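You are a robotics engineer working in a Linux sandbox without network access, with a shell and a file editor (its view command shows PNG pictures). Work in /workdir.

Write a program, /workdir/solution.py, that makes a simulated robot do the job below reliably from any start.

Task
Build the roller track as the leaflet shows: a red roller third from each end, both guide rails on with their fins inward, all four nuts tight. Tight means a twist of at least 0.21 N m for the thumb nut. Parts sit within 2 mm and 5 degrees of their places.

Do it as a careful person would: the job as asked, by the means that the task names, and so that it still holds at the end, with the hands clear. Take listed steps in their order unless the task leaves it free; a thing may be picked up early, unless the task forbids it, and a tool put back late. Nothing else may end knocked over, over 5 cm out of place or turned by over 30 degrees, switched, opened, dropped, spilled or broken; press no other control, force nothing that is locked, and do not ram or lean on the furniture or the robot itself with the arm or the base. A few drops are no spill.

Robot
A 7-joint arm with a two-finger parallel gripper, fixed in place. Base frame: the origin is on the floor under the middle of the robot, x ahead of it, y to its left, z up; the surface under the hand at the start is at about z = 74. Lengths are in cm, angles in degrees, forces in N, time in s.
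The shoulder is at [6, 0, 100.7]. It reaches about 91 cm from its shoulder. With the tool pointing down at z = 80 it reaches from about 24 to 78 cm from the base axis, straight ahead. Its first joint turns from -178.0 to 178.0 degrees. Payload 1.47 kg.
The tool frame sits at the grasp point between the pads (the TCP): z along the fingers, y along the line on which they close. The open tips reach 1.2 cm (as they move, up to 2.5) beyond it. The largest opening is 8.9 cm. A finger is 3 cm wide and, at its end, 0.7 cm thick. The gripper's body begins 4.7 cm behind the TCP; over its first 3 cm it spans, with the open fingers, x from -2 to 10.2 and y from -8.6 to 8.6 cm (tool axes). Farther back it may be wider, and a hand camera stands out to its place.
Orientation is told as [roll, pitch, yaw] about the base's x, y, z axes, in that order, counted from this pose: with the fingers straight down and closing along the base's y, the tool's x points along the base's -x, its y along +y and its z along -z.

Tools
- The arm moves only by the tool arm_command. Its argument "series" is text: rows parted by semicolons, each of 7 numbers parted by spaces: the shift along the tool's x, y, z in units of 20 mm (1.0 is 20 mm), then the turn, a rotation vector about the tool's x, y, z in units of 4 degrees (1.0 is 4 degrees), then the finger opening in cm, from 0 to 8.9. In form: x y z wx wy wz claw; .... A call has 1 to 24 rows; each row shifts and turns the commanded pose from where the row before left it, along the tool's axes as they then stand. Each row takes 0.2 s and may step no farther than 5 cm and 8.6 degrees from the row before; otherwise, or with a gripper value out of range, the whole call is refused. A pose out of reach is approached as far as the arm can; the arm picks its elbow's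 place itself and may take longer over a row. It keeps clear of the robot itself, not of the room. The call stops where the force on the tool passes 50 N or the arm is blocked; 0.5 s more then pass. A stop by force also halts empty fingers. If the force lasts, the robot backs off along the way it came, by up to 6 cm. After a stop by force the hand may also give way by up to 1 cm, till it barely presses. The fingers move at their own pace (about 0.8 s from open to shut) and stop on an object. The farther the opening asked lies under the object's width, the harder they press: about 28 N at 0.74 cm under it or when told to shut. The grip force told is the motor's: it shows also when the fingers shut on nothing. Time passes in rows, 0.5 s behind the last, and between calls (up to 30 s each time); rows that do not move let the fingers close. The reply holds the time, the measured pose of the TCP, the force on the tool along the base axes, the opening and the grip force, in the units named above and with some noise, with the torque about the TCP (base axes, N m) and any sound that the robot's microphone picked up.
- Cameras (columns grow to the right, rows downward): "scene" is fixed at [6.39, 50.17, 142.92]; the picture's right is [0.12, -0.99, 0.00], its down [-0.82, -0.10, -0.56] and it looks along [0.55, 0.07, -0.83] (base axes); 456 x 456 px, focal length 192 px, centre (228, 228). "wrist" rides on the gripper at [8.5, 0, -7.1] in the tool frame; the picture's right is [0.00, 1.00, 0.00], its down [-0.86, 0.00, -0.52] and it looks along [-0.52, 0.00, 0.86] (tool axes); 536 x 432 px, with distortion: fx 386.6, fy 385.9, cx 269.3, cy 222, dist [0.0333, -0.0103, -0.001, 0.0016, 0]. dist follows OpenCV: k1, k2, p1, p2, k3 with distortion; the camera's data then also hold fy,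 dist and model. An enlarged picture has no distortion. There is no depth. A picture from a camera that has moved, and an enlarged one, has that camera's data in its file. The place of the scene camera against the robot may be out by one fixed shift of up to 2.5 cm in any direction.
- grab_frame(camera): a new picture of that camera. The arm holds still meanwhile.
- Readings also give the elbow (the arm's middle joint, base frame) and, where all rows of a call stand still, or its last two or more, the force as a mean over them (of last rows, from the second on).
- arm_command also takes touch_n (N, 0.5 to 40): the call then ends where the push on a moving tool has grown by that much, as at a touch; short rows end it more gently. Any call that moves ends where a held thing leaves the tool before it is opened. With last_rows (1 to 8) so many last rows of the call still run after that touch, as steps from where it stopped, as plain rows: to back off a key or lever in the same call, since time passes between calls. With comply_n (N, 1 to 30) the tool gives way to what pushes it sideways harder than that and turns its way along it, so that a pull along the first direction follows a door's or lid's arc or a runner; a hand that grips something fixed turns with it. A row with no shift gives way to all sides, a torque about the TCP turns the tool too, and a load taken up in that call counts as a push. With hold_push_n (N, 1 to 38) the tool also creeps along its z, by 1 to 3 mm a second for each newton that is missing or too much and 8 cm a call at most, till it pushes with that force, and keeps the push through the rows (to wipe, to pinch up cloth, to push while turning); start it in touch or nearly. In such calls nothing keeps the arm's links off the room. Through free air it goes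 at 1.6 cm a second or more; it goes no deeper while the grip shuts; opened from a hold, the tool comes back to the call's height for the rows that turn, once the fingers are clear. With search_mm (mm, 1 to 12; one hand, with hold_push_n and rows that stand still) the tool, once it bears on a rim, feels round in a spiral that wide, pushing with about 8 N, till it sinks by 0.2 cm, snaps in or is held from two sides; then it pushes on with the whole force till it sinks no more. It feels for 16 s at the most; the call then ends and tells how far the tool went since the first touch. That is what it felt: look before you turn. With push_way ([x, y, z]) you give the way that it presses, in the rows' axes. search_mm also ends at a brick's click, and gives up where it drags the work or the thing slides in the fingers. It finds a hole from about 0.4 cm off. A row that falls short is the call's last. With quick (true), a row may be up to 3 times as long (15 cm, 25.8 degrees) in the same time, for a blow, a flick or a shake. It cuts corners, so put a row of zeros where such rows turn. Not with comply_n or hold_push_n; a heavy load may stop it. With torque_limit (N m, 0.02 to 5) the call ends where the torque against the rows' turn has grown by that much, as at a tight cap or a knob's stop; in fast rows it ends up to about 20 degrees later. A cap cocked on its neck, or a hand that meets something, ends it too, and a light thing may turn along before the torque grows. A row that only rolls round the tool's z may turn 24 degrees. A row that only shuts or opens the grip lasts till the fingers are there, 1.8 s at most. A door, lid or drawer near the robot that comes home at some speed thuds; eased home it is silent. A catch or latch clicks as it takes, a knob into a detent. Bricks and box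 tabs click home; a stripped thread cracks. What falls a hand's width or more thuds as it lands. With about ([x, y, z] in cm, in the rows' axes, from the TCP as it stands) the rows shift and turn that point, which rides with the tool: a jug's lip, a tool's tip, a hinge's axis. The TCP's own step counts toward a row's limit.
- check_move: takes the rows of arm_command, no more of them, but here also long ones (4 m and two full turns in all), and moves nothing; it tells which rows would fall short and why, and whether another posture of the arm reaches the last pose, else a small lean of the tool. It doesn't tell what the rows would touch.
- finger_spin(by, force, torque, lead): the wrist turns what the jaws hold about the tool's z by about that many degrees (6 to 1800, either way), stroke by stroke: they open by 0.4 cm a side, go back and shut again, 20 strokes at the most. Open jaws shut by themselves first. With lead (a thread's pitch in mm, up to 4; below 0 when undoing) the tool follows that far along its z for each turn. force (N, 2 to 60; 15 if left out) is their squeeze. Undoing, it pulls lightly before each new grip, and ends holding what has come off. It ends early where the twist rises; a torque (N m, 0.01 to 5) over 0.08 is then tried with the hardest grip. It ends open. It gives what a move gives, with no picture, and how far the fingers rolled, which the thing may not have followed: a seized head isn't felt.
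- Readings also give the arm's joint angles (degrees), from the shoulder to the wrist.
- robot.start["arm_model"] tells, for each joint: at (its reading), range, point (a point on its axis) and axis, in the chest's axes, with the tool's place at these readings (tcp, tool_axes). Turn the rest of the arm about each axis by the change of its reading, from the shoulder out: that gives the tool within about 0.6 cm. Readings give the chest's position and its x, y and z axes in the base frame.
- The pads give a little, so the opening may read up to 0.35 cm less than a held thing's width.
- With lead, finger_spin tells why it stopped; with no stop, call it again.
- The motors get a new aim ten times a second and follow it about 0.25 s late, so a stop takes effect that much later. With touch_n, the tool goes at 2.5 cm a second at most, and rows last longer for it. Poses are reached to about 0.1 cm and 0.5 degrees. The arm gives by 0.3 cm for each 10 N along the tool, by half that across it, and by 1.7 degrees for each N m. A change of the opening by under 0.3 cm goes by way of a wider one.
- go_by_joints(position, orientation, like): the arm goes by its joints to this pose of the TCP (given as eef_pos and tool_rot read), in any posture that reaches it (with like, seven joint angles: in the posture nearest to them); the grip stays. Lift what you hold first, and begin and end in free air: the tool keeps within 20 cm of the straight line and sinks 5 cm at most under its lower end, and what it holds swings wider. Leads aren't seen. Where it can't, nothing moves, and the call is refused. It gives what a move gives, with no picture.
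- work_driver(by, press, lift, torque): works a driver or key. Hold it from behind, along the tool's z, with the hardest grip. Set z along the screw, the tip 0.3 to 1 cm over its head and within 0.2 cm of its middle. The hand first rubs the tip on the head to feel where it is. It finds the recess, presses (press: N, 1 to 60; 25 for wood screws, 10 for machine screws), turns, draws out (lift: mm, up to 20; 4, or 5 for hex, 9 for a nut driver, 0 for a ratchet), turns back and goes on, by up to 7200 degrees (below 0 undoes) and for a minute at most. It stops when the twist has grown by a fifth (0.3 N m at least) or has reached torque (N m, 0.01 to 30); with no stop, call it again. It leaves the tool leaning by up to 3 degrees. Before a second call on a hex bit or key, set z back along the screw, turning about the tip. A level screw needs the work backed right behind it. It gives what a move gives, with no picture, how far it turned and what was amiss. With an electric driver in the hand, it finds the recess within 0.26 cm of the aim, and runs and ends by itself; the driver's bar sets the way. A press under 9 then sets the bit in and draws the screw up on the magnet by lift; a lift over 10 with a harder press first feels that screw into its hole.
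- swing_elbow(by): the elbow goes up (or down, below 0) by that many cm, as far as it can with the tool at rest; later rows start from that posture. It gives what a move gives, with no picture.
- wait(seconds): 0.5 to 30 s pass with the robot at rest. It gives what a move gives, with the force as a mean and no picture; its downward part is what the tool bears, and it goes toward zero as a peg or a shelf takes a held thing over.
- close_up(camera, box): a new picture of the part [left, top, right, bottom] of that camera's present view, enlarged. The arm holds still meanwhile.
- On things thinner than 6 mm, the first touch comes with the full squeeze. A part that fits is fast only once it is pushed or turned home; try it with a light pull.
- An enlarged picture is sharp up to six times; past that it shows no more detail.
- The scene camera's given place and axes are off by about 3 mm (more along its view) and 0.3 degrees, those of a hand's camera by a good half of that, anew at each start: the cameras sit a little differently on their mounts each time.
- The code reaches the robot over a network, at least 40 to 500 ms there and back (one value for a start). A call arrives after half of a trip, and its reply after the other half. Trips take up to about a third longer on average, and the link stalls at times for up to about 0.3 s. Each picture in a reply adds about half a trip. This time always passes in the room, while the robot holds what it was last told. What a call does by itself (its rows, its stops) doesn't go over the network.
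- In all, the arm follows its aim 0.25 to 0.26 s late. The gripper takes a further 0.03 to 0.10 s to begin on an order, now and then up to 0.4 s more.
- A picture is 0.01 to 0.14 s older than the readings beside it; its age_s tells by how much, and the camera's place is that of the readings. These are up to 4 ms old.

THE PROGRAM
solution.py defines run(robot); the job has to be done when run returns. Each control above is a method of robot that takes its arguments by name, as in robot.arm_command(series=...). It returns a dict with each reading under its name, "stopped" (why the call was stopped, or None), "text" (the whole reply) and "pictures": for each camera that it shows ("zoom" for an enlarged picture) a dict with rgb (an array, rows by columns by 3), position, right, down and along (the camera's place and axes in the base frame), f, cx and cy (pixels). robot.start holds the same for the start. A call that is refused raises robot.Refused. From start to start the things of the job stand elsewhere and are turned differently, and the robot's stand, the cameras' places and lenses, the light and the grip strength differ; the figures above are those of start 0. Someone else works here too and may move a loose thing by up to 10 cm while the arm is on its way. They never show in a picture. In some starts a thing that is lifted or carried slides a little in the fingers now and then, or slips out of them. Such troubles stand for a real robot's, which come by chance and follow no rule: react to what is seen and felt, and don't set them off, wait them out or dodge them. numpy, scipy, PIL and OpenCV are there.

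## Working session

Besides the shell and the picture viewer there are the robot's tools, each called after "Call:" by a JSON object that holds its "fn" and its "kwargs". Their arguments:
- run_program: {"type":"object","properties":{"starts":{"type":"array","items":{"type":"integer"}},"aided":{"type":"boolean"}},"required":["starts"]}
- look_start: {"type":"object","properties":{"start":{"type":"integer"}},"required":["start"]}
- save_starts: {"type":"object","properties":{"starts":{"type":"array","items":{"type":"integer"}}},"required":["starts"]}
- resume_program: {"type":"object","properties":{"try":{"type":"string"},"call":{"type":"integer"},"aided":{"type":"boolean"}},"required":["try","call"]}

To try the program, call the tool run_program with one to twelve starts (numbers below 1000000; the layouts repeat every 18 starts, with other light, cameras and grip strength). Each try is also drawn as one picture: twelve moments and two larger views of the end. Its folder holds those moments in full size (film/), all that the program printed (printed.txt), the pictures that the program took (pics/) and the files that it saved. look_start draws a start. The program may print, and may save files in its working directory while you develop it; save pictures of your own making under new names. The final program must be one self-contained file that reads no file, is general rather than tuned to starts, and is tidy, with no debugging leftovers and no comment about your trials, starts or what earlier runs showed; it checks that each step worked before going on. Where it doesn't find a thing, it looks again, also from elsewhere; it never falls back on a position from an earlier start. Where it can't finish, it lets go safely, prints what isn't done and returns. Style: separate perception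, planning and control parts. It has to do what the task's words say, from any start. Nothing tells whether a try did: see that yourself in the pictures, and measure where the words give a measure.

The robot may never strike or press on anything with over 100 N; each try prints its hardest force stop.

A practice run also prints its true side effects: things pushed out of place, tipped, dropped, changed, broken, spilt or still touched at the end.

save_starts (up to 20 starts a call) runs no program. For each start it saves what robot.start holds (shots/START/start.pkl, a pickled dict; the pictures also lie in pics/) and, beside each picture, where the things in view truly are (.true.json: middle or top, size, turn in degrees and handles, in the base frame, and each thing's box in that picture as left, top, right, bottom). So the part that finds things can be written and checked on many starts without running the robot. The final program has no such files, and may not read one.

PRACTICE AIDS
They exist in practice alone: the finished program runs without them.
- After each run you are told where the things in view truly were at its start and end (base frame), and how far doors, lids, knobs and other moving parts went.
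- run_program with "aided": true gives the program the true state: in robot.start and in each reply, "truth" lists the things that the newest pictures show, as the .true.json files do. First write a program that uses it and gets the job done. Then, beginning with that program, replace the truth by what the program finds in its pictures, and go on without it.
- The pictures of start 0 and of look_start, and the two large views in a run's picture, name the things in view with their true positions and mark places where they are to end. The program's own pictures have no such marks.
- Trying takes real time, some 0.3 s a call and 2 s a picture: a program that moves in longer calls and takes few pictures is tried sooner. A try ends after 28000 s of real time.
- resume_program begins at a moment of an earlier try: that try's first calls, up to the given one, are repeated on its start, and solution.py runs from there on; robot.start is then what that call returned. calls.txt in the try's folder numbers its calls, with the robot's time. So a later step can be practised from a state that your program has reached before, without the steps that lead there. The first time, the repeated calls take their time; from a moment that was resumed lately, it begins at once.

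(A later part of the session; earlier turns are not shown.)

View /workdir/dev/m_scene0.png

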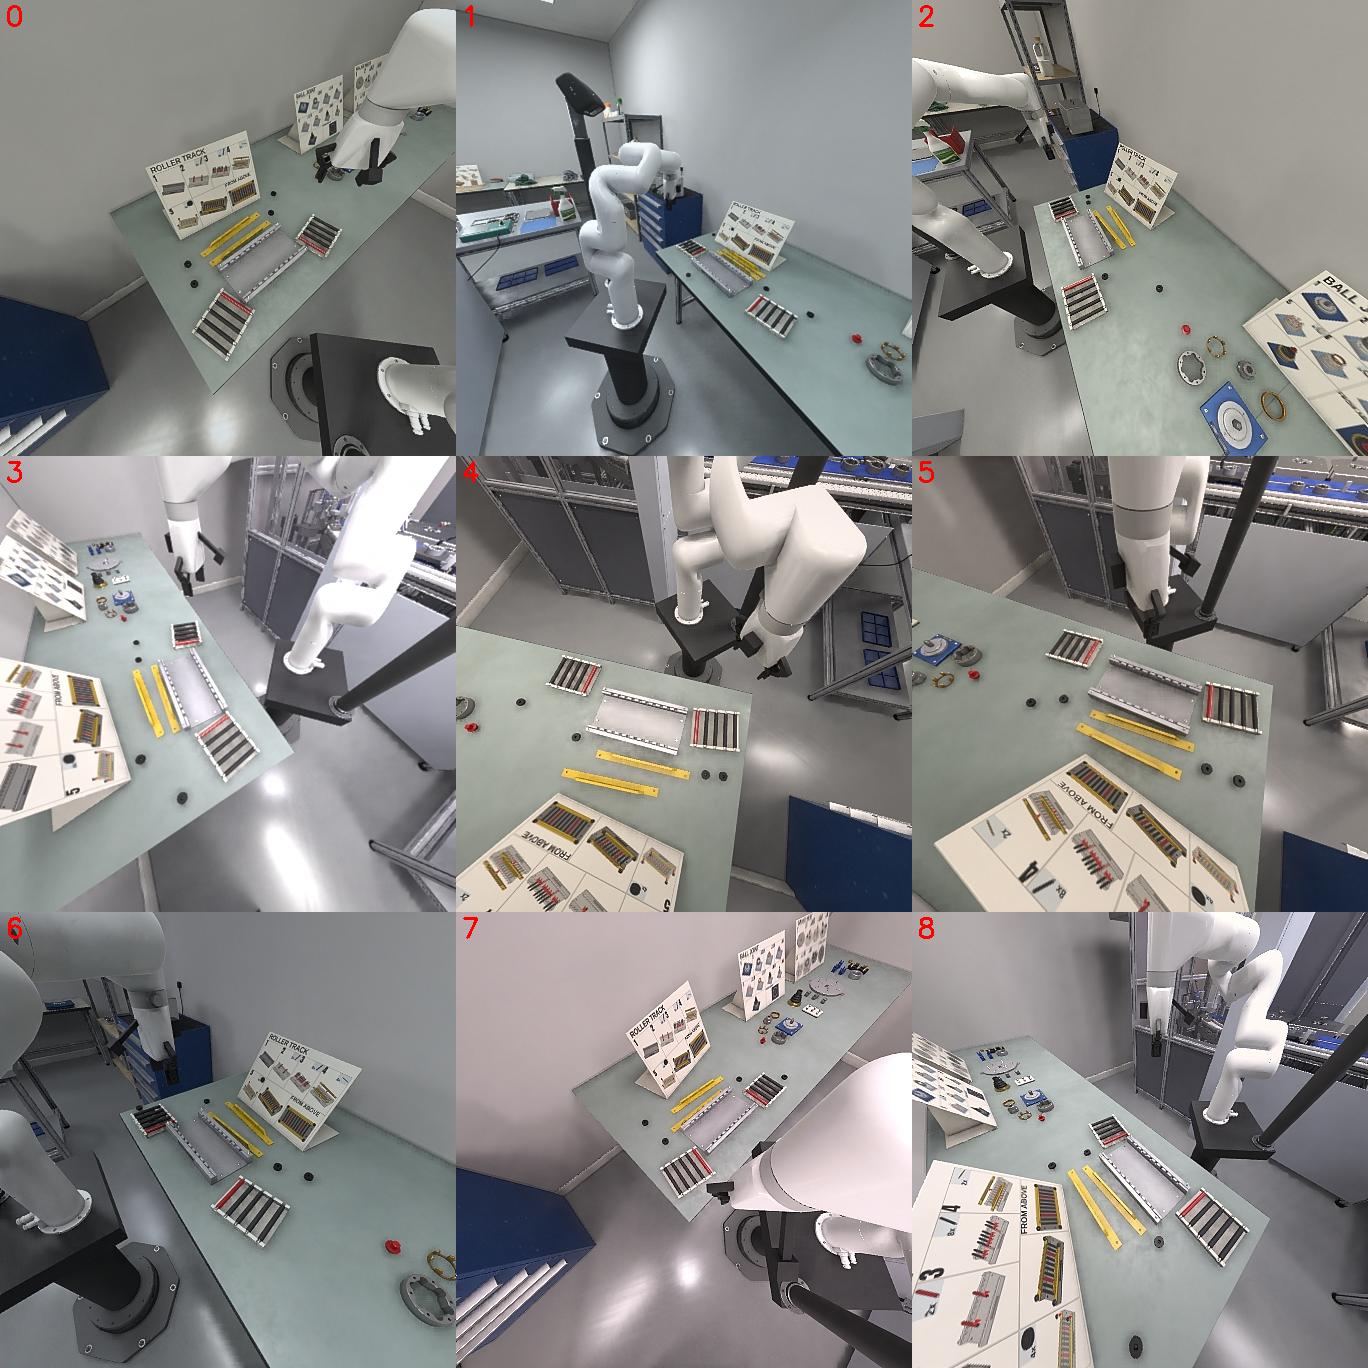

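View /workdir/dev/m_wrist0.png

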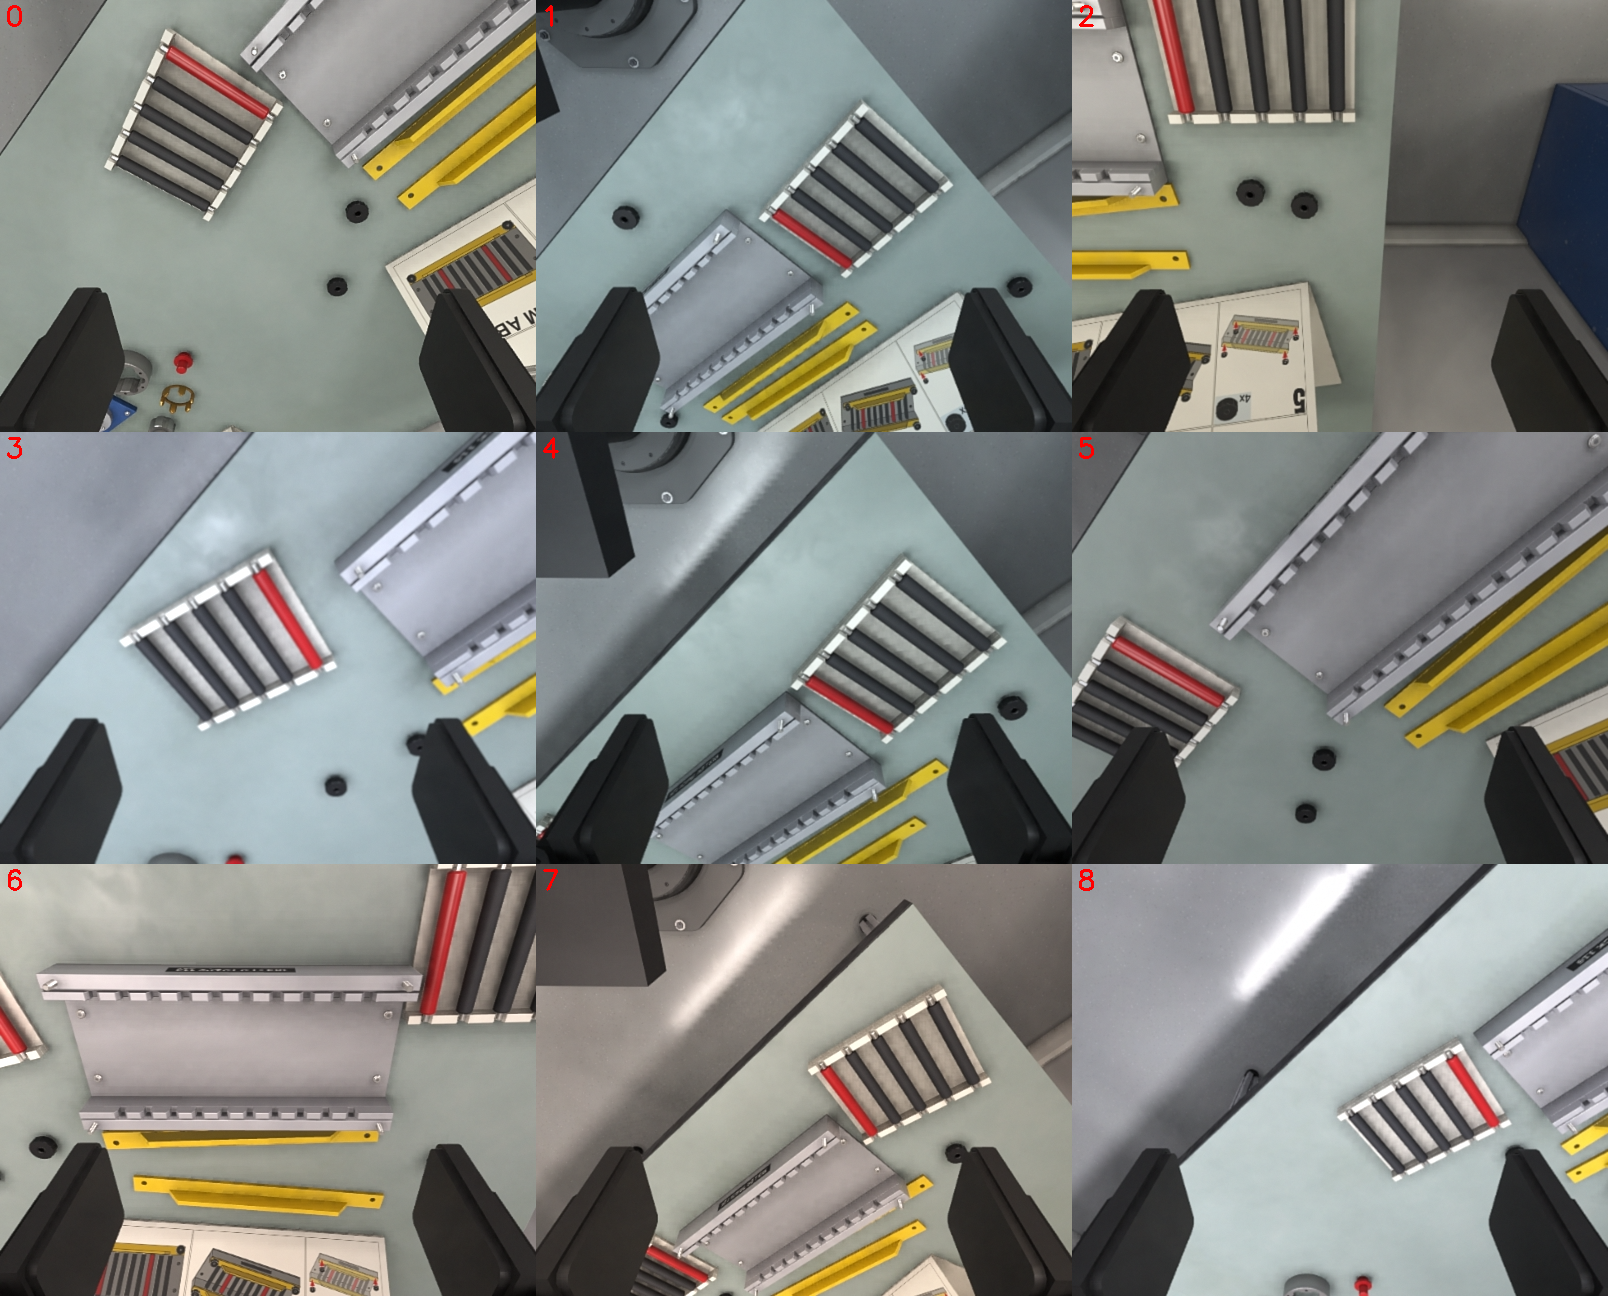

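View /workdir/dev/m_scene1.png

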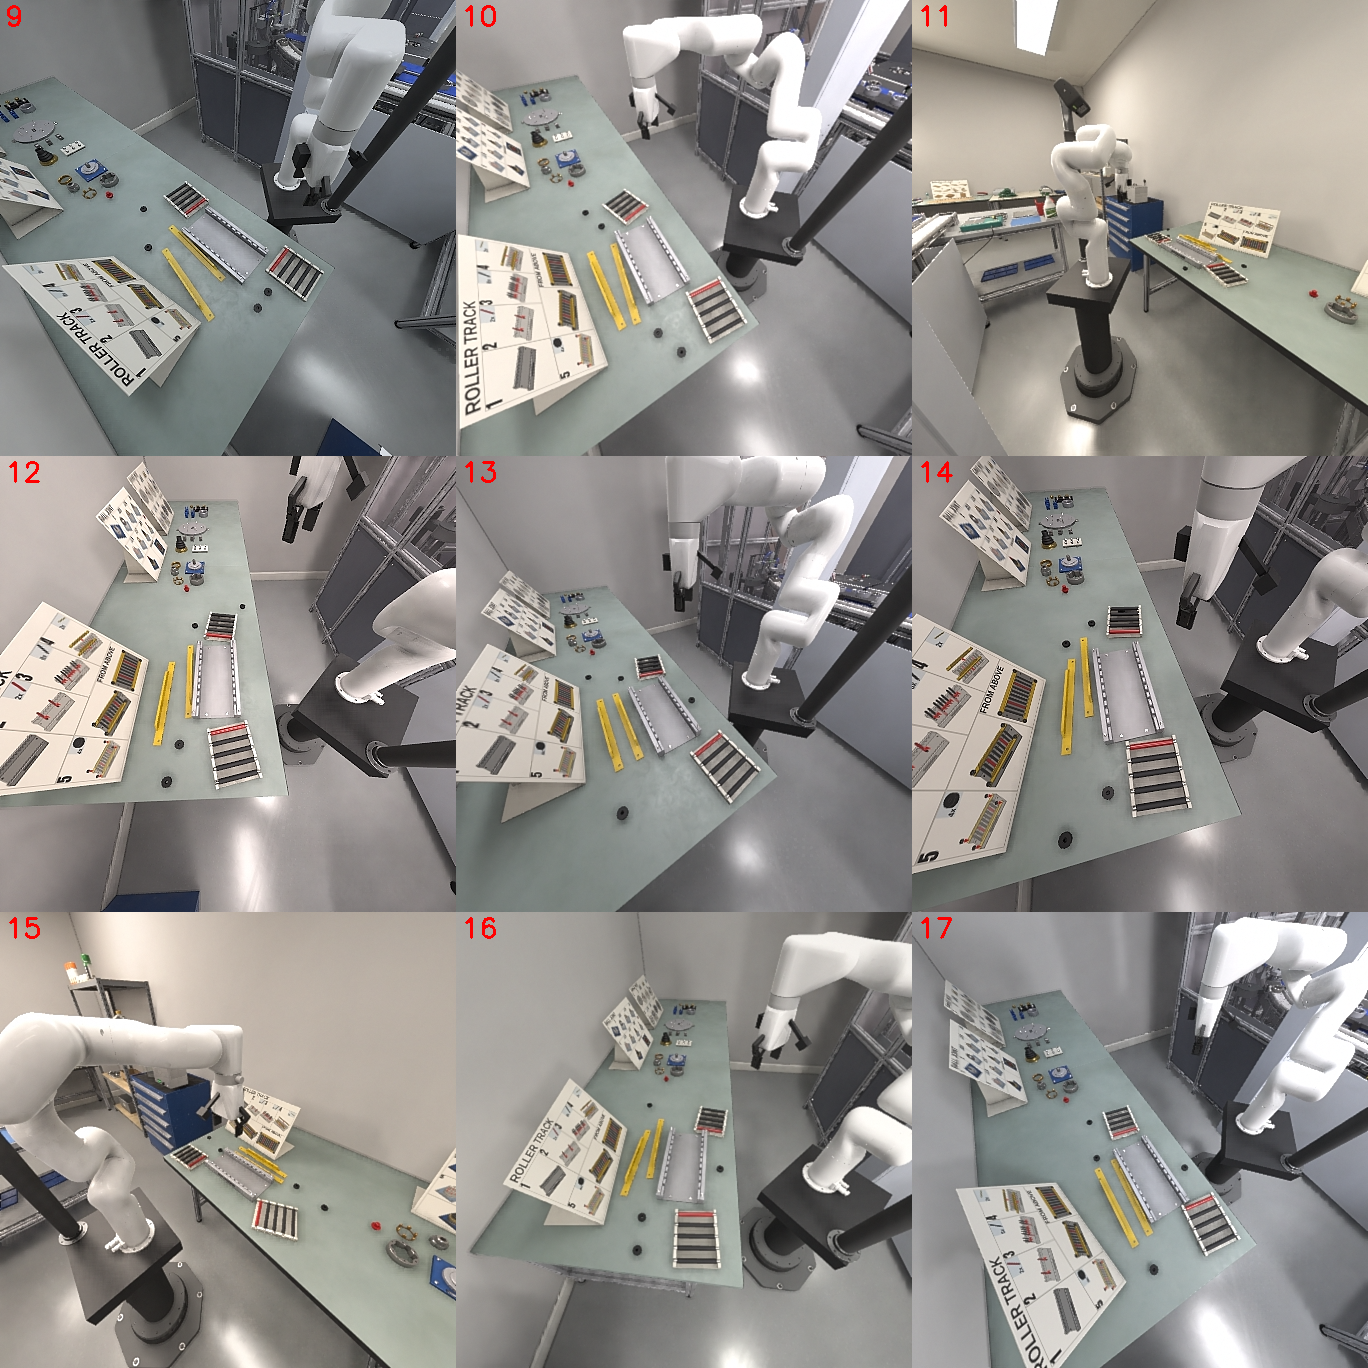

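```bash
cd /workdir && cat > dev/lib0.py <<'E'
import numpy as np, cv2, time, pickle
from scipy.spatial.transform import Rotation as Rot
R0=np.diag([-1.,1.,-1.])
def rot(rpy): return Rot.from_euler('xyz',rpy,degrees=True).as_matrix()@R0
def rows_between(p0,Ra,p1,Rb,claw,step=4.5,turn=8.0):
    rv=Rot.from_matrix(Ra.T@Rb).as_rotvec()
    n=int(max(1,np.ceil(np.linalg.norm(p1-p0)/step),np.ceil(np.degrees(np.linalg.norm(rv))/turn)))
    out=[];R=Ra
    for i in range(n):
        d=R.T@(p1-p0)/n
        out.append(list(d/2)+list(np.degrees(rv)/n/4)+[claw])
        R=R@Rot.from_rotvec(rv/n).as_matrix()
    return out
def txt(rows): return '; '.join(' '.join('%.4f'%v for v in r) for r in rows)
class A:
    def __init__(s,robot): s.r=robot; s.last=robot.start; s.claw=8.9
    def p(s): return np.array(s.last['eef_pos'],float)
    def R(s): return rot(s.last['tool_rot'])
    def show(s,tag=''):
        l=s.last
        print(tag,'t',l['t'],l['eef_pos'],l['tool_rot'],'F',l['force'],'T',l['ft_torque'],'gap',l['finger_gap'],l['finger_force'],'J',l['joint angles'],'stop',l['stopped'],list(l.get('pictures',{})))
    def go(s,p,rpy,claw=None,step=4.5,turn=8.0,**kw):
        if claw is not None: s.claw=claw
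        R=rot(rpy) if np.ndim(rpy)==1 else rpy
        rows=rows_between(s.p(),s.R(),np.array(p,float),R,s.claw,step,turn)
        for i in range(0,len(rows),24):
            s.last=s.r.arm_command(series=txt(rows[i:i+24]),**kw)
        s.show('go %s'%np.round(p,2)); return s.last
    def grip(s,claw,n=1):
        s.claw=claw
        s.last=s.r.arm_command(series=txt([[0]*6+[claw]]*n)); s.show('grip'); return s.last
    def pic(s,cam='wrist'):
        s.last=s.r.grab_frame(camera=cam); return s.last['pictures'][cam]
    def zoom(s,box,cam='wrist'):
        r=s.r.close_up(camera=cam,box=list(box)); return r['pictures']['zoom']
E
cat dev/lib0.py > solution.py; cat >> solution.py <<'E'
def run(robot):
    a=A(robot)
    a.go([55,-4,108],[0,-35,0]); print(a.last['text']); print(a.last.keys())
    a.pic(); print(a.last['text'])
    r=robot.close_up(camera='wrist',box=[130,60,410,290]); print(r['text'], {k:(v if k!='rgb' else v.shape) for k,v in r['pictures']['zoom'].items()})
    a.go([55,-4,100],[0,31,0]); a.pic()
    a.zoom([0,100,180,245]);a.zoom([180,100,360,245]);a.zoom([356,100,536,245])
    a.go([45,-4,92],[0,0,0]); a.pic()
    a.go([50,-4,92],[0,0,90]); a.pic()
    a.go([55,22,84],[0,0,0]); a.pic()
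    a.zoom([180,130,360,275])
    print(robot.check_move(series='0 0 0 0 0 0 5; -14 0 0 0 0 0 5'))
E
```

```text
(no output)
```

Call:
{"fn": "run_program", "kwargs": {"starts": [2], "aided": true}}

```text
start 2: the program crashed; ended at 3 s after 3 calls; force stops 0; side effects: none; picture: runs/003_start2/film.png
truly, at the start (base frame, cm): roller middle [39.8, 27.8, 75.6], turned -89.0 degrees; roller middle [39.8, 24.5, 75.6], turned -89.0 degrees; brake roller middle [39.9, 14.6, 75.6], turned -89.0 degrees; roller middle [39.8, 21.2, 75.6], turned -89.0 degrees; roller middle [39.9, 17.9, 75.6], turned -89.0 degrees; roller middle [34.5, -30.2, 75.6], turned -92.0 degrees; roller middle [34.4, -33.4, 75.6], turned -92.0 degrees; brake roller middle [34.6, -26.9, 75.6], turned -92.0 degrees; roller middle [34.2, -36.7, 75.6], turned -92.0 degrees; roller middle [34.1, -40.1, 75.6], turned -92.0 degrees; guide rail middle [56.2, -4.5, 75.1], turned -83.0 degrees; guide rail middle [62.7, -5.0, 75.1], turned 90.0 degrees; thumb nut middle [55.4, 24.4, 74.7], turned 31.0 degrees; thumb nut middle [53.9, 19.1, 74.7], turned 100.0 degrees; thumb nut middle [44.8, -29.0, 74.7], turned -120.0 degrees; thumb nut middle [61.4, -44.3, 74.7], turned -136.0 degrees
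truly, at the end (base frame, cm): roller middle [39.8, 27.8, 75.6], turned -89.0 degrees; roller middle [39.8, 24.5, 75.6], turned -89.0 degrees; brake roller middle [39.9, 14.6, 75.6], turned -89.0 degrees; roller middle [39.8, 21.2, 75.6], turned -89.0 degrees; roller middle [39.9, 17.9, 75.6], turned -89.0 degrees; roller middle [34.5, -30.2, 75.6], turned -92.0 degrees; roller middle [34.4, -33.4, 75.6], turned -92.0 degrees; brake roller middle [34.6, -26.9, 75.6], turned -92.0 degrees; roller middle [34.2, -36.7, 75.6], turned -92.0 degrees; roller middle [34.1, -40.1, 75.6], turned -92.0 degrees; guide rail middle [56.2, -4.5, 75.1], turned -83.0 degrees; guide rail middle [62.7, -5.0, 75.1], turned 90.0 degrees; thumb nut middle [44.8, -29.0, 74.7], turned -120.0 degrees; thumb nut middle [61.4, -44.3, 74.7], turned -136.0 degrees; leaflet middle [79.5, 5.6, 87.3], turned -78.0 degrees; roller rest middle [39.8, 21.2, 74.9], turned -89.0 degrees
go [ 55  -4 108] t 2.3 [55.04, -3.78, 107.96] [-0.3, -35.0, 0.4] F [-0.9, -0.4, -1.0] T [-0.04, -0.04, -0.02] gap 8.88 0.1 J [25.4, -24.2, -27.8, 133.6, -16.1, 33.6, -173.5] stop None []
t: 2.3
eef_pos: [55.04, -3.78, 107.96]
tool_rot: [-0.3, -35.0, 0.4]
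force: [-0.9, -0.4, -1.0]
ft_torque: [-0.04, -0.04, -0.02]
finger_gap: 8.88
finger_force: 0.1
joint angles: [25.4, -24.2, -27.8, 133.6, -16.1, 33.6, -173.5]
elbow: [-0.12, -5.51, 129.34]
joints allow a turn about the tool's z of: [360.0, -30.0]
chest position: [0.0, 0.01, 100.7]
chest axes: [[1.0, 0.0, -0.0001], [0.0, 1.0, -0.0001], [0.0001, 0.0001, 1.0]]
dict_keys(['stopped', 'text', 't', 'eef_pos', 'tool_rot', 'force', 'ft_torque', 'finger_gap', 'finger_force', 'joint angles', 'elbow', "joints allow a turn about the tool's z of", 'chest position', 'chest axes', 'truth', 'pictures'])
taken
1.89 times; it has an f, cx and cy of its own {'position': array([ 43.97,  -3.84, 108.85]), 'right': array([-0.0025,  1.    , -0.003 ]), 'down': array([0.4025, 0.0036, 0.9154]), 'along': array([ 0.9154,  0.001 , -0.4025]), 'f': 731.5, 'cx': 267.1, 'cy': 304.9, 'age_s': 0.031, 'rgb': (434, 536, 3)}
Traceback (most recent call last):
  File "solution.py", line 41, in run
    a.go([55,-4,100],[0,31,0]); a.pic()
    ~~~~^^^^^^^^^^^^^^^^^^^^^^
  File "solution.py", line 25, in go
    rows=rows_between(s.p(),s.R(),np.array(p,float),R,s.claw,step,turn)
                      ~~~^^
  File "solution.py", line 17, in p
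    def p(s): return np.array(s.last['eef_pos'],float)
                              ~~~~~~^^^^^^^^^^^
KeyError: 'eef_pos'
```

```bash
cd /workdir && sed -i "s/s.last=s.r.grab_frame(camera=cam); return s.last\['pictures'\]\[cam\]/r=s.r.grab_frame(camera=cam); return r['pictures'][cam]/" dev/lib0.py
cat dev/lib0.py > solution.py; cat >> solution.py <<'E'
def run(robot):
    a=A(robot)
    a.go([55,0,103],[0,-30,0])
    r=robot.grab_frame(camera='wrist'); print(r.keys(), r['truth'])
    a.zoom([130,60,450,320])
    a.go([55,-4,98],[0,31,0]); a.pic()
    a.zoom([0,100,180,245]);a.zoom([180,100,360,245]);a.zoom([356,100,536,245])
    a.go([45,-4,92],[0,0,0]); a.pic()
    a.go([50,-4,92],[0,0,90]); a.pic()
    a.go([55,22,84],[0,0,0]); a.pic()
    a.zoom([180,130,360,275])
    print(robot.check_move(series='0 0 0 0 0 0 5; -14 0 0 0 0 0 5'))
E
```

```text
(no output)
```

Call:
{"fn": "run_program", "kwargs": {"starts": [2], "aided": true}}

```text
start 2: the program ran to its end; ended at 17 s after 16 calls; force stops 0; side effects: none; picture: runs/004_start2/film.png
truly, at the start (base frame, cm): roller middle [39.8, 27.8, 75.6], turned -89.0 degrees; roller middle [39.8, 24.5, 75.6], turned -89.0 degrees; brake roller middle [39.9, 14.6, 75.6], turned -89.0 degrees; roller middle [39.8, 21.2, 75.6], turned -89.0 degrees; roller middle [39.9, 17.9, 75.6], turned -89.0 degrees; roller middle [34.5, -30.2, 75.6], turned -92.0 degrees; roller middle [34.4, -33.4, 75.6], turned -92.0 degrees; brake roller middle [34.6, -26.9, 75.6], turned -92.0 degrees; roller middle [34.2, -36.7, 75.6], turned -92.0 degrees; roller middle [34.1, -40.1, 75.6], turned -92.0 degrees; guide rail middle [56.2, -4.5, 75.1], turned -83.0 degrees; guide rail middle [62.7, -5.0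, 75.1], turned 90.0 degrees; thumb nut middle [55.4, 24.4, 74.7], turned 31.0 degrees; thumb nut middle [53.9, 19.1, 74.7], turned 100.0 degrees; thumb nut middle [44.8, -29.0, 74.7], turned -120.0 degrees; thumb nut middle [61.4, -44.3, 74.7], turned -136.0 degrees
truly, at the end (base frame, cm): roller middle [34.5, -30.2, 75.6], turned -92.0 degrees; roller middle [34.4, -33.4, 75.6], turned -92.0 degrees; brake roller middle [34.6, -26.9, 75.6], turned -92.0 degrees; roller middle [34.2, -36.7, 75.6], turned -92.0 degrees; roller middle [34.1, -40.1, 75.6], turned -92.0 degrees; guide rail middle [56.2, -4.5, 75.1], turned -83.0 degrees; guide rail middle [62.7, -5.0, 75.1], turned 90.0 degrees; thumb nut middle [55.4, 24.4, 74.7], turned 31.0 degrees; thumb nut middle [53.9, 19.1, 74.7], turned 100.0 degrees; thumb nut middle [44.8, -29.0, 74.7], turned -120.0 degrees; thumb nut middle [61.4, -44.3, 74.7], turned -136.0 degrees; roller rest middle [39.8, 21.2, 74.9], turned -89.0 degrees; leaflet middle [79.5, 5.6, 87.3], turned -78.0 degrees
top None []
{'stopped': None, 'text': 'would fall short: row 2 (row 2: joint 1 at its end (1 is at the shoulder); short by 10.1 cm and 0.0 degrees; no clear posture reaches the last pose from here)', 'would fall short': 'row 2 (row 2: joint 1 at its end (1 is at the shoulder); short by 10.1 cm and 0.0 degrees; no clear posture reaches the last pose from here)', 'truth': [{'name': 'roller', 'centre': [39.8, 27.8, 75.6], 'size': [1.4, 12.9, 1.4], 'yaw': -89.0, 'tilt': 10, 'foot_top_z': [74.8, 76.4]}, {'name': 'roller', 'centre': [39.8, 24.5, 75.6], 'size': [1.4, 12.9, 1.4], 'yaw': -89.0, 'tilt': 10, 'foot_top_z': [74.8, 76.4]}, {'name': 'brake roller', 'centre': [39.9, 14.6, 75.6], 'size': [1.4, 12.9, 1.4], 'yaw': -89.0, 'tilt':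 10, 'foot_top_z': [74.8, 76.4]}, {'name': 'roller', 'centre': [39.8, 21.2, 75.6], 'size': [1.4, 12.9, 1.4], 'yaw': -89.0, 'tilt': 10, 'foot_top_z': [74.8, 76.4]}, {'name': 'roller', 'centre': [39.9, 17.9, 75.6], 'size': [1.4, 12.9, 1.4], 'yaw': -89.0, 'tilt': 10, 'foot_top_z': [74.8, 76.4]}, {'name': 'roller', 'centre': [34.5, -30.2, 75.6], 'size': [1.4, 12.9, 1.4], 'yaw': -92.0, 'tilt': 10, 'foot_top_z': [74.8, 76.4]}, {'name': 'roller', 'centre': [34.4, -33.4, 75.6], 'size': [1.4, 12.9, 1.4], 'yaw': -92.0, 'tilt': 10, 'foot_top_z': [74.8, 76.4]}, {'name': 'brake roller', 'centre': [34.6, -26.9, 75.6], 'size': [1.4, 12.9, 1.4], 'yaw': -92.0, 'tilt': 10, 'foot_top_z': [74.8, 76.4]}, {'name': 'roller', 'centre': [34.2, -36.7, 75.6], 'size': [1.4, 12.9, 1.4], 'yaw': -92.0, 'tilt': 10, 'foot_top_z': [74.8, 76.4]}, {'name': 'roller', 'centre': [34.1, -40.1, 75.6], 'size': [1.4, 12.9, 1.4], 'yaw': -92.0, 'tilt': 10, 'foot_top_z': [74.8, 76.4]}, {'name': 'guide rail', 'centre': [56.2, -4.5, 75.1], 'size': [31.6, 2.4, 2.3], 'yaw': -83.0, 'tilt': 0, 'foot_top_z': [74.0, 76.3]}, {'name': 'guide rail', 'centre': [62.7, -5.0, 75.1], 'size': [31.6, 2.4, 2.3], 'yaw': 90.0, 'tilt': 0, 'foot_top_z': [74.0, 76.3]}, {'name': 'thumb nut', 'centre': [55.4, 24.4, 74.7], 'size': [2.8, 2.8, 1.4], 'yaw': 31.0, 'tilt': 0, 'foot_top_z': [74.0, 75.4]}, {'name': 'thumb nut', 'centre': [53.9, 19.1, 74.7], 'size': [2.8, 2.8, 1.4], 'yaw': 100.0, 'tilt': 0, 'foot_top_z': [74.0, 75.4]}, {'name': 'thumb nut', 'centre': [44.8, -29.0, 74.7], 'size': [2.8, 2.8, 1.4], 'yaw': -120.0, 'tilt': 0, 'foot_top_z': [74.0, 75.4]}, {'name': 'thumb nut', 'centre': [61.4, -44.3, 74.7], 'size': [2.8, 2.8, 1.4], 'yaw': -136.0, 'tilt': 0, 'foot_top_z': [74.0, 75.4]}], 'pictures': {}}
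```

```bash
cd /workdir && ls runs/004_start2 runs/004_start2/pics; cut -c1-260 runs/004_start2/printed.txt; cat runs/004_start2/calls.txt | cut -c1-150; cat > dev/mm.py <<'E'
import sys,cv2,numpy as np
# mm.py out cols scale files...
out,cols,sc=sys.argv[1],int(sys.argv[2]),float(sys.argv[3])
ims=[cv2.imread(f) for f in sys.argv[4:]]
ims=[cv2.resize(i,None,fx=sc,fy=sc,interpolation=cv2.INTER_CUBIC if sc>1 else cv2.INTER_AREA) for i in ims]
H=max(i.shape[0] for i in ims);W=max(i.shape[1] for i in ims)
rows=(len(ims)+cols-1)//cols
M=np.zeros((rows*H,cols*W,3),np.uint8)
for k,i in enumerate(ims):
    i=i.copy(); cv2.putText(i,sys.argv[4+k].split('/')[-1][:-4],(3,14),0,0.45,(255,0,255),1)
    M[k//cols*H:k//cols*H+i.shape[0],k%cols*W:k%cols*W+i.shape[1]]=i
cv2.imwrite(out,M)
E
python3 dev/mm.py dev/v.png 3 1 $(ls runs/004_start2/pics/*.png | grep -v 000_)
```

```text
runs/004_start2:
calls.txt
film
film.png
pics
printed.txt
solution.py

runs/004_start2/pics:
000_scene.json
000_scene.png
000_wrist.json
000_wrist.png
002_wrist.json
002_wrist.png
003_zoom.json
003_zoom.png
006_wrist.json
006_wrist.png
007_zoom.json
007_zoom.png
008_zoom.json
008_zoom.png
009_zoom.json
009_zoom.png
011_wrist.json
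011_wrist.png
014_wrist.json
014_wrist.png
016_wrist.json
016_wrist.png
017_zoom.json
017_zoom.png
go [ 55   0 103] t 2.8 [55.14, 0.33, 103.12] [-0.2, -30.2, 0.2] F [-0.8, -0.6, -0.4] T [-0.02, 0.0, 0.0] gap 8.88 0.1 J [21.5, -18.2, -20.0, 135.5, -12.6, 31.9, -170.4] stop None []
dict_keys(['stopped', 'text', 'taken', 'truth', 'pictures']) [{'name': 'roller', 'centre': [39.8, 27.8, 75.6], 'size': [1.4, 12.9, 1.4], 'yaw': -89.0, 'tilt': 10, 'foot_top_z': [74.8, 76.4]}, {'name': 'roller', 'centre': [39.8, 24.5, 75.6], 'size': [1.4, 12.9,
go [55 -4 98] t 7.0 [54.9, -4.29, 97.94] [0.1, 31.0, 0.0] F [0.1, -0.2, -0.4] T [-0.02, -0.01, 0.02] gap 8.88 0.1 J [142.7, -44.2, -123.6, 68.2, -27.8, 114.8, -164.9] stop None []
go [45 -4 92] t 10.2 [44.82, -3.91, 92.15] [0.0, 0.2, 0.2] F [-0.4, 0.5, 0.1] T [-0.03, -0.03, 0.0] gap 8.88 0.0 J [72.1, -38.8, -69.2, 134.7, -39.4, 67.3, -154.3] stop None []
go [50 -4 92] t 12.8 [47.65, -4.05, 91.86] [0.4, -0.3, 46.2] F [0.2, -0.9, 0.3] T [0.0, 0.02, 0.01] gap 8.88 0.1 J [113.1, -111.1, -52.1, 124.1, -87.7, 132.2, -175.3] stop None []
go [55 22 84] t 15.4 [55.11, 21.99, 84.02] [-0.6, 0.3, -0.2] F [0.4, 0.0, -0.3] T [0.02, 0.0, 0.02] gap 8.88 0.1 J [144.9, -93.6, -75.8, 103.7, -90.1, 105.3, -111.6] stop None []
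{'stopped': None, 'text': 'would fall short: row 2 (row 2: joint 1 at its end (1 is at the shoulder); short by 10.1 cm and 0.0 degrees; no clear posture reaches the last pose from here)', 'would fall short': 'row 2 (row 2: joint 1 at its end (1 is at the shoul
1 2.8 s arm_command
2 3.1 s grab_frame
3 3.5 s close_up
4 7.0 s arm_command
5 7.2 s grab_frame
6 7.7 s close_up
7 8.1 s close_up
8 8.4 s close_up
9 10.2 s arm_command
10 10.5 s grab_frame
11 12.8 s arm_command
12 13.1 s grab_frame
13 15.4 s arm_command
14 15.7 s grab_frame
15 16.1 s close_up
16 16.4 s check_move
```

View /workdir/dev/v.png

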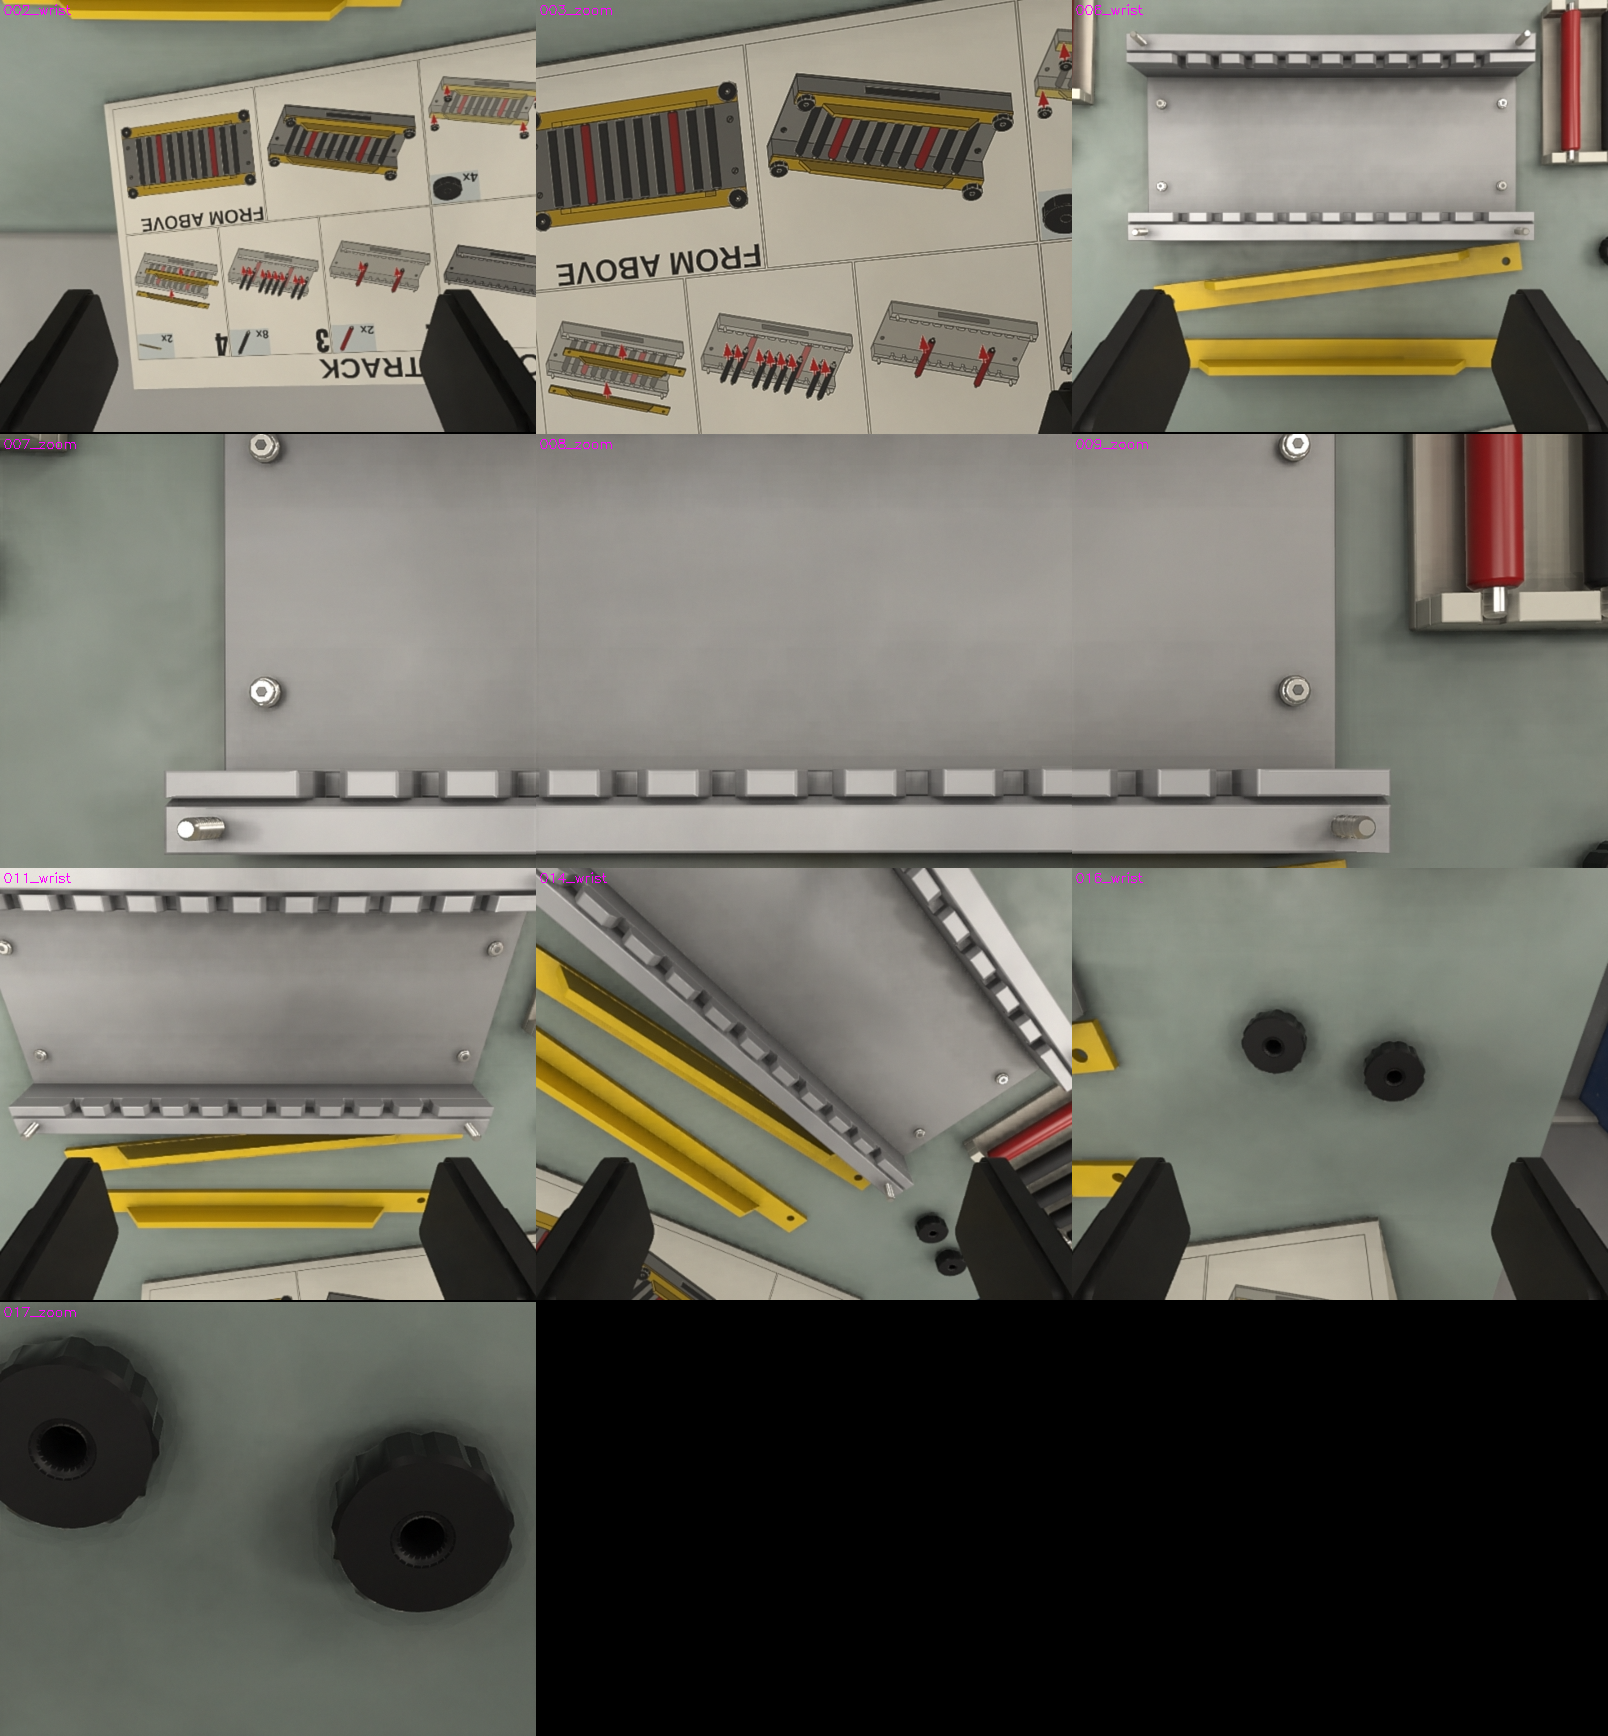

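View /workdir/runs/004_start2/film.png

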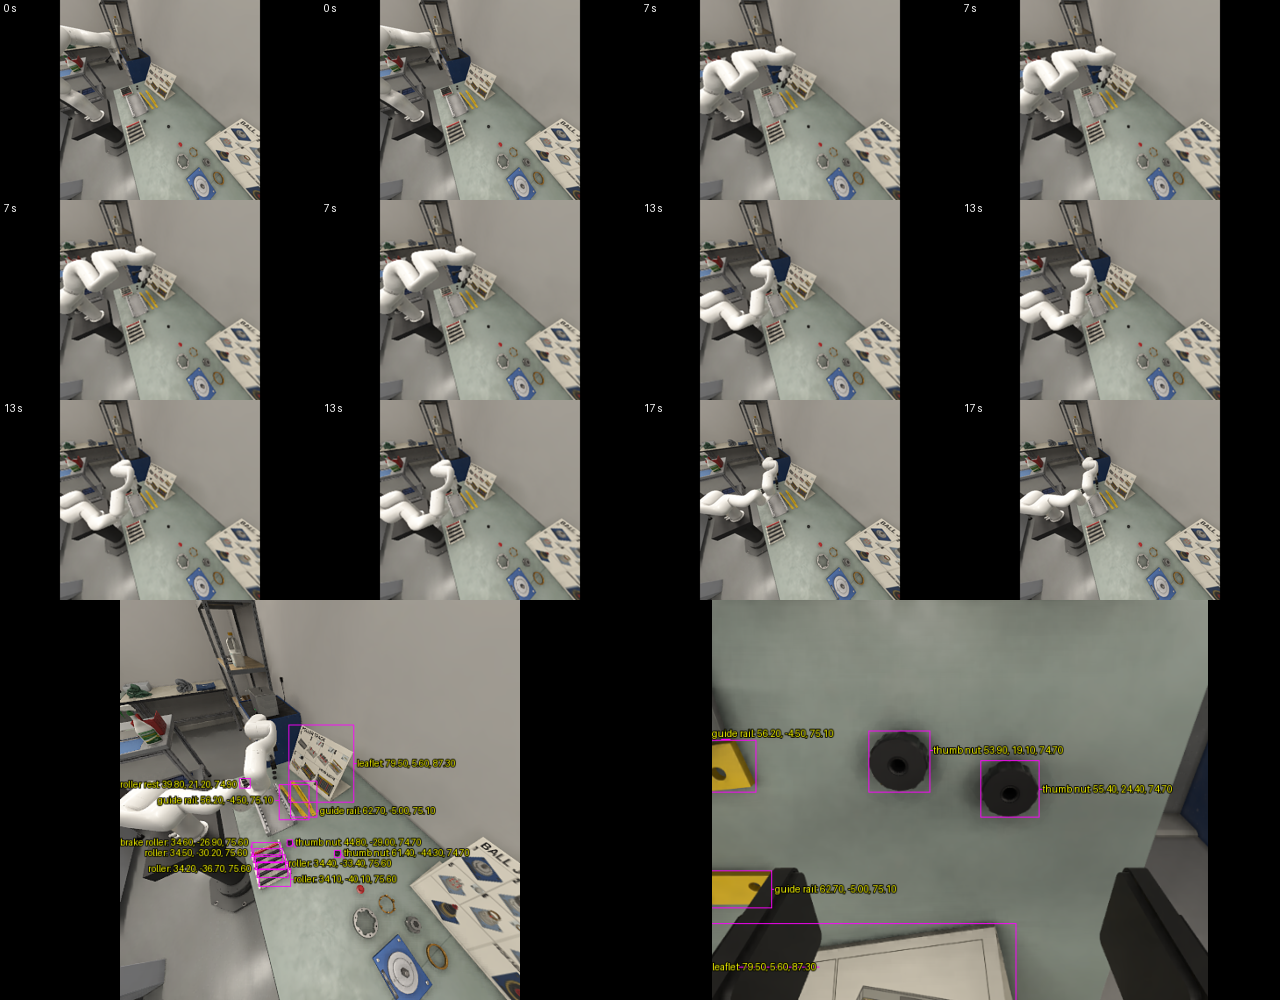

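```bash
cd /workdir && ls runs/004_start2/film; cat > dev/geo.py <<'E'
import numpy as np, cv2, json
def load(path):
    d=json.load(open(path+'.json')); d['rgb']=cv2.imread(path+'.png')[:,:,::-1].copy(); return d
def KR(p):
    R=np.array([p['right'],p['down'],p['along']],float)
    u,s,vt=np.linalg.svd(R); R=u@vt
    K=np.array([[p['f'],0,p['cx']],[0,p.get('fy',p['f']),p['cy']],[0,0,1.]])
    return K,R,np.array(p['position'],float),np.array(p.get('dist',[0]*5),float)
def proj(p,X):
    K,R,C,d=KR(p); X=np.asarray(X,float).reshape(-1,3)
    return cv2.projectPoints((X-C)@R.T,np.zeros(3),np.zeros(3),K,d)[0].reshape(-1,2)
def ray(p,uv):
    K,R,C,d=KR(p); n=cv2.undistortPoints(np.asarray(uv,float).reshape(-1,1,2),K,d).reshape(-1,2)
    return C,np.c_[n,np.ones(len(n))]@R
def onz(p,uv,z):
    C,D=ray(p,uv); return C+D*((z-C[2])/D[:,2])[:,None]
def tri(obs):
    A=np.zeros((3,3));b=np.zeros(3)
    for p,uv in obs:
        C,D=ray(p,uv);d=D[0]/np.linalg.norm(D[0]);M=np.eye(3)-np.outer(d,d);A+=M;b+=M@C
    return np.linalg.solve(A,b)
E
cd dev; python3 -c "
from geo import *
a=load('../runs/004_start2/pics/006_wrist');b=load('../runs/004_start2/pics/011_wrist')
l=load('../runs/004_start2/pics/007_zoom');r=load('../runs/004_start2/pics/009_zoom')
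print(tri([(l,(186,395)),(b,(25,266))]), tri([(r,(294,393)),(b,(478,266))]))
print(tri([(l,(166,418)),(b,(9,265))]), tri([(r,(317,418)),(b,(491,266))]))
print(tri([(l,(262,258)),(b,(40,188))]))
print(onz(a,[(62,35),(456,34),(62,232),(455,231)],80))
"
```

```text
00_0s.png
01_0s.png
02_7s.png
03_7s.png
04_7s.png
05_7s.png
06_13s.png
07_13s.png
08_13s.png
09_13s.png
10_17s.png
11_17s.png
[ 52.09653721 -20.00959108  78.52807277] [52.07273441  9.98467902 78.47216871]
[ 52.62793553 -21.3069801   77.71738938] [52.71145875 11.21715352 77.61169144]
[ 48.24084947 -19.82934657  74.66658004]
[[ 37.82454728 -19.14689249  80.        ]
 [ 37.76195162   9.27063525  80.        ]
 [ 52.05193958 -19.27558836  80.        ]
 [ 52.00130981   9.3160395   80.        ]]
```

```bash
cd /workdir && cat >> dev/lib0.py <<'E'
CAM=np.array([8.5,0,-7.1]); CAL=np.array([-0.5178,0,0.8555])
def KR(p):
    R=np.array([p['right'],p['down'],p['along']],float)
    u,s,vt=np.linalg.svd(R); R=u@vt
    K=np.array([[p['f'],0,p['cx']],[0,p.get('fy',p['f']),p['cy']],[0,0,1.]])
    return K,R,np.array(p['position'],float),np.array(p.get('dist',[0]*5),float)
def proj(p,X):
    K,R,C,d=KR(p); X=np.asarray(X,float).reshape(-1,3)
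    return cv2.projectPoints((X-C)@R.T,np.zeros(3),np.zeros(3),K,d)[0].reshape(-1,2)
def orient(yaw,tilt): return Rot.from_euler('z',yaw,degrees=True).as_matrix()@rot([0,tilt,0])
def look(a,X,d,yaw,tilt):
    R=orient(yaw,tilt); p=np.array(X,float)-R@(CAM+d*CAL)
    a.go(p,R); a.last=a.r.wait(seconds=0.5); a.show('  w')
def zoomat(a,X,k):
    R=a.R(); c=R.T@(np.array(X,float)-a.p())-CAM
    z=c@CAL; u=269.3+386.6*c[1]/z; v=222+386*(c@np.array([-.8555,0,-.5178]))/z
    w,h=536/k/2,432/k/2
    u=np.clip(u,w,536-w);v=np.clip(v,h,432-h)
    return a.zoom([int(u-w),int(v-h),int(u+w),int(v+h)])
E
cat dev/lib0.py > solution.py; cat >> solution.py <<'E'
def run(robot):
    a=A(robot)
    a.last=robot.go_by_joints(position=[42,-5,100],orientation=[0,0,180],like=[0,-10,0,110,0,70,0]); a.show('j')
    print(a.last['text'])
    look(a,[45,-5,76],36,180,31); a.pic()
    S=[52,9,78]
    for yaw,tilt in [(180,31),(180,0),(180,-20),(90,0),(270,0),(270,-25)]:
        look(a,S,21,yaw,tilt); a.pic(); zoomat(a,S,3)
    S=[62.7,8,75]
    for yaw,tilt in [(180,31),(270,-25)]:
        look(a,S,20,yaw,tilt); a.pic(); zoomat(a,S,3)
    S=[45,15,75.6]
    for yaw,tilt in [(180,31),(180,-20)]:
        look(a,S,21,yaw,tilt); a.pic(); zoomat(a,S,3)
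E
```

```text
(no output)
```

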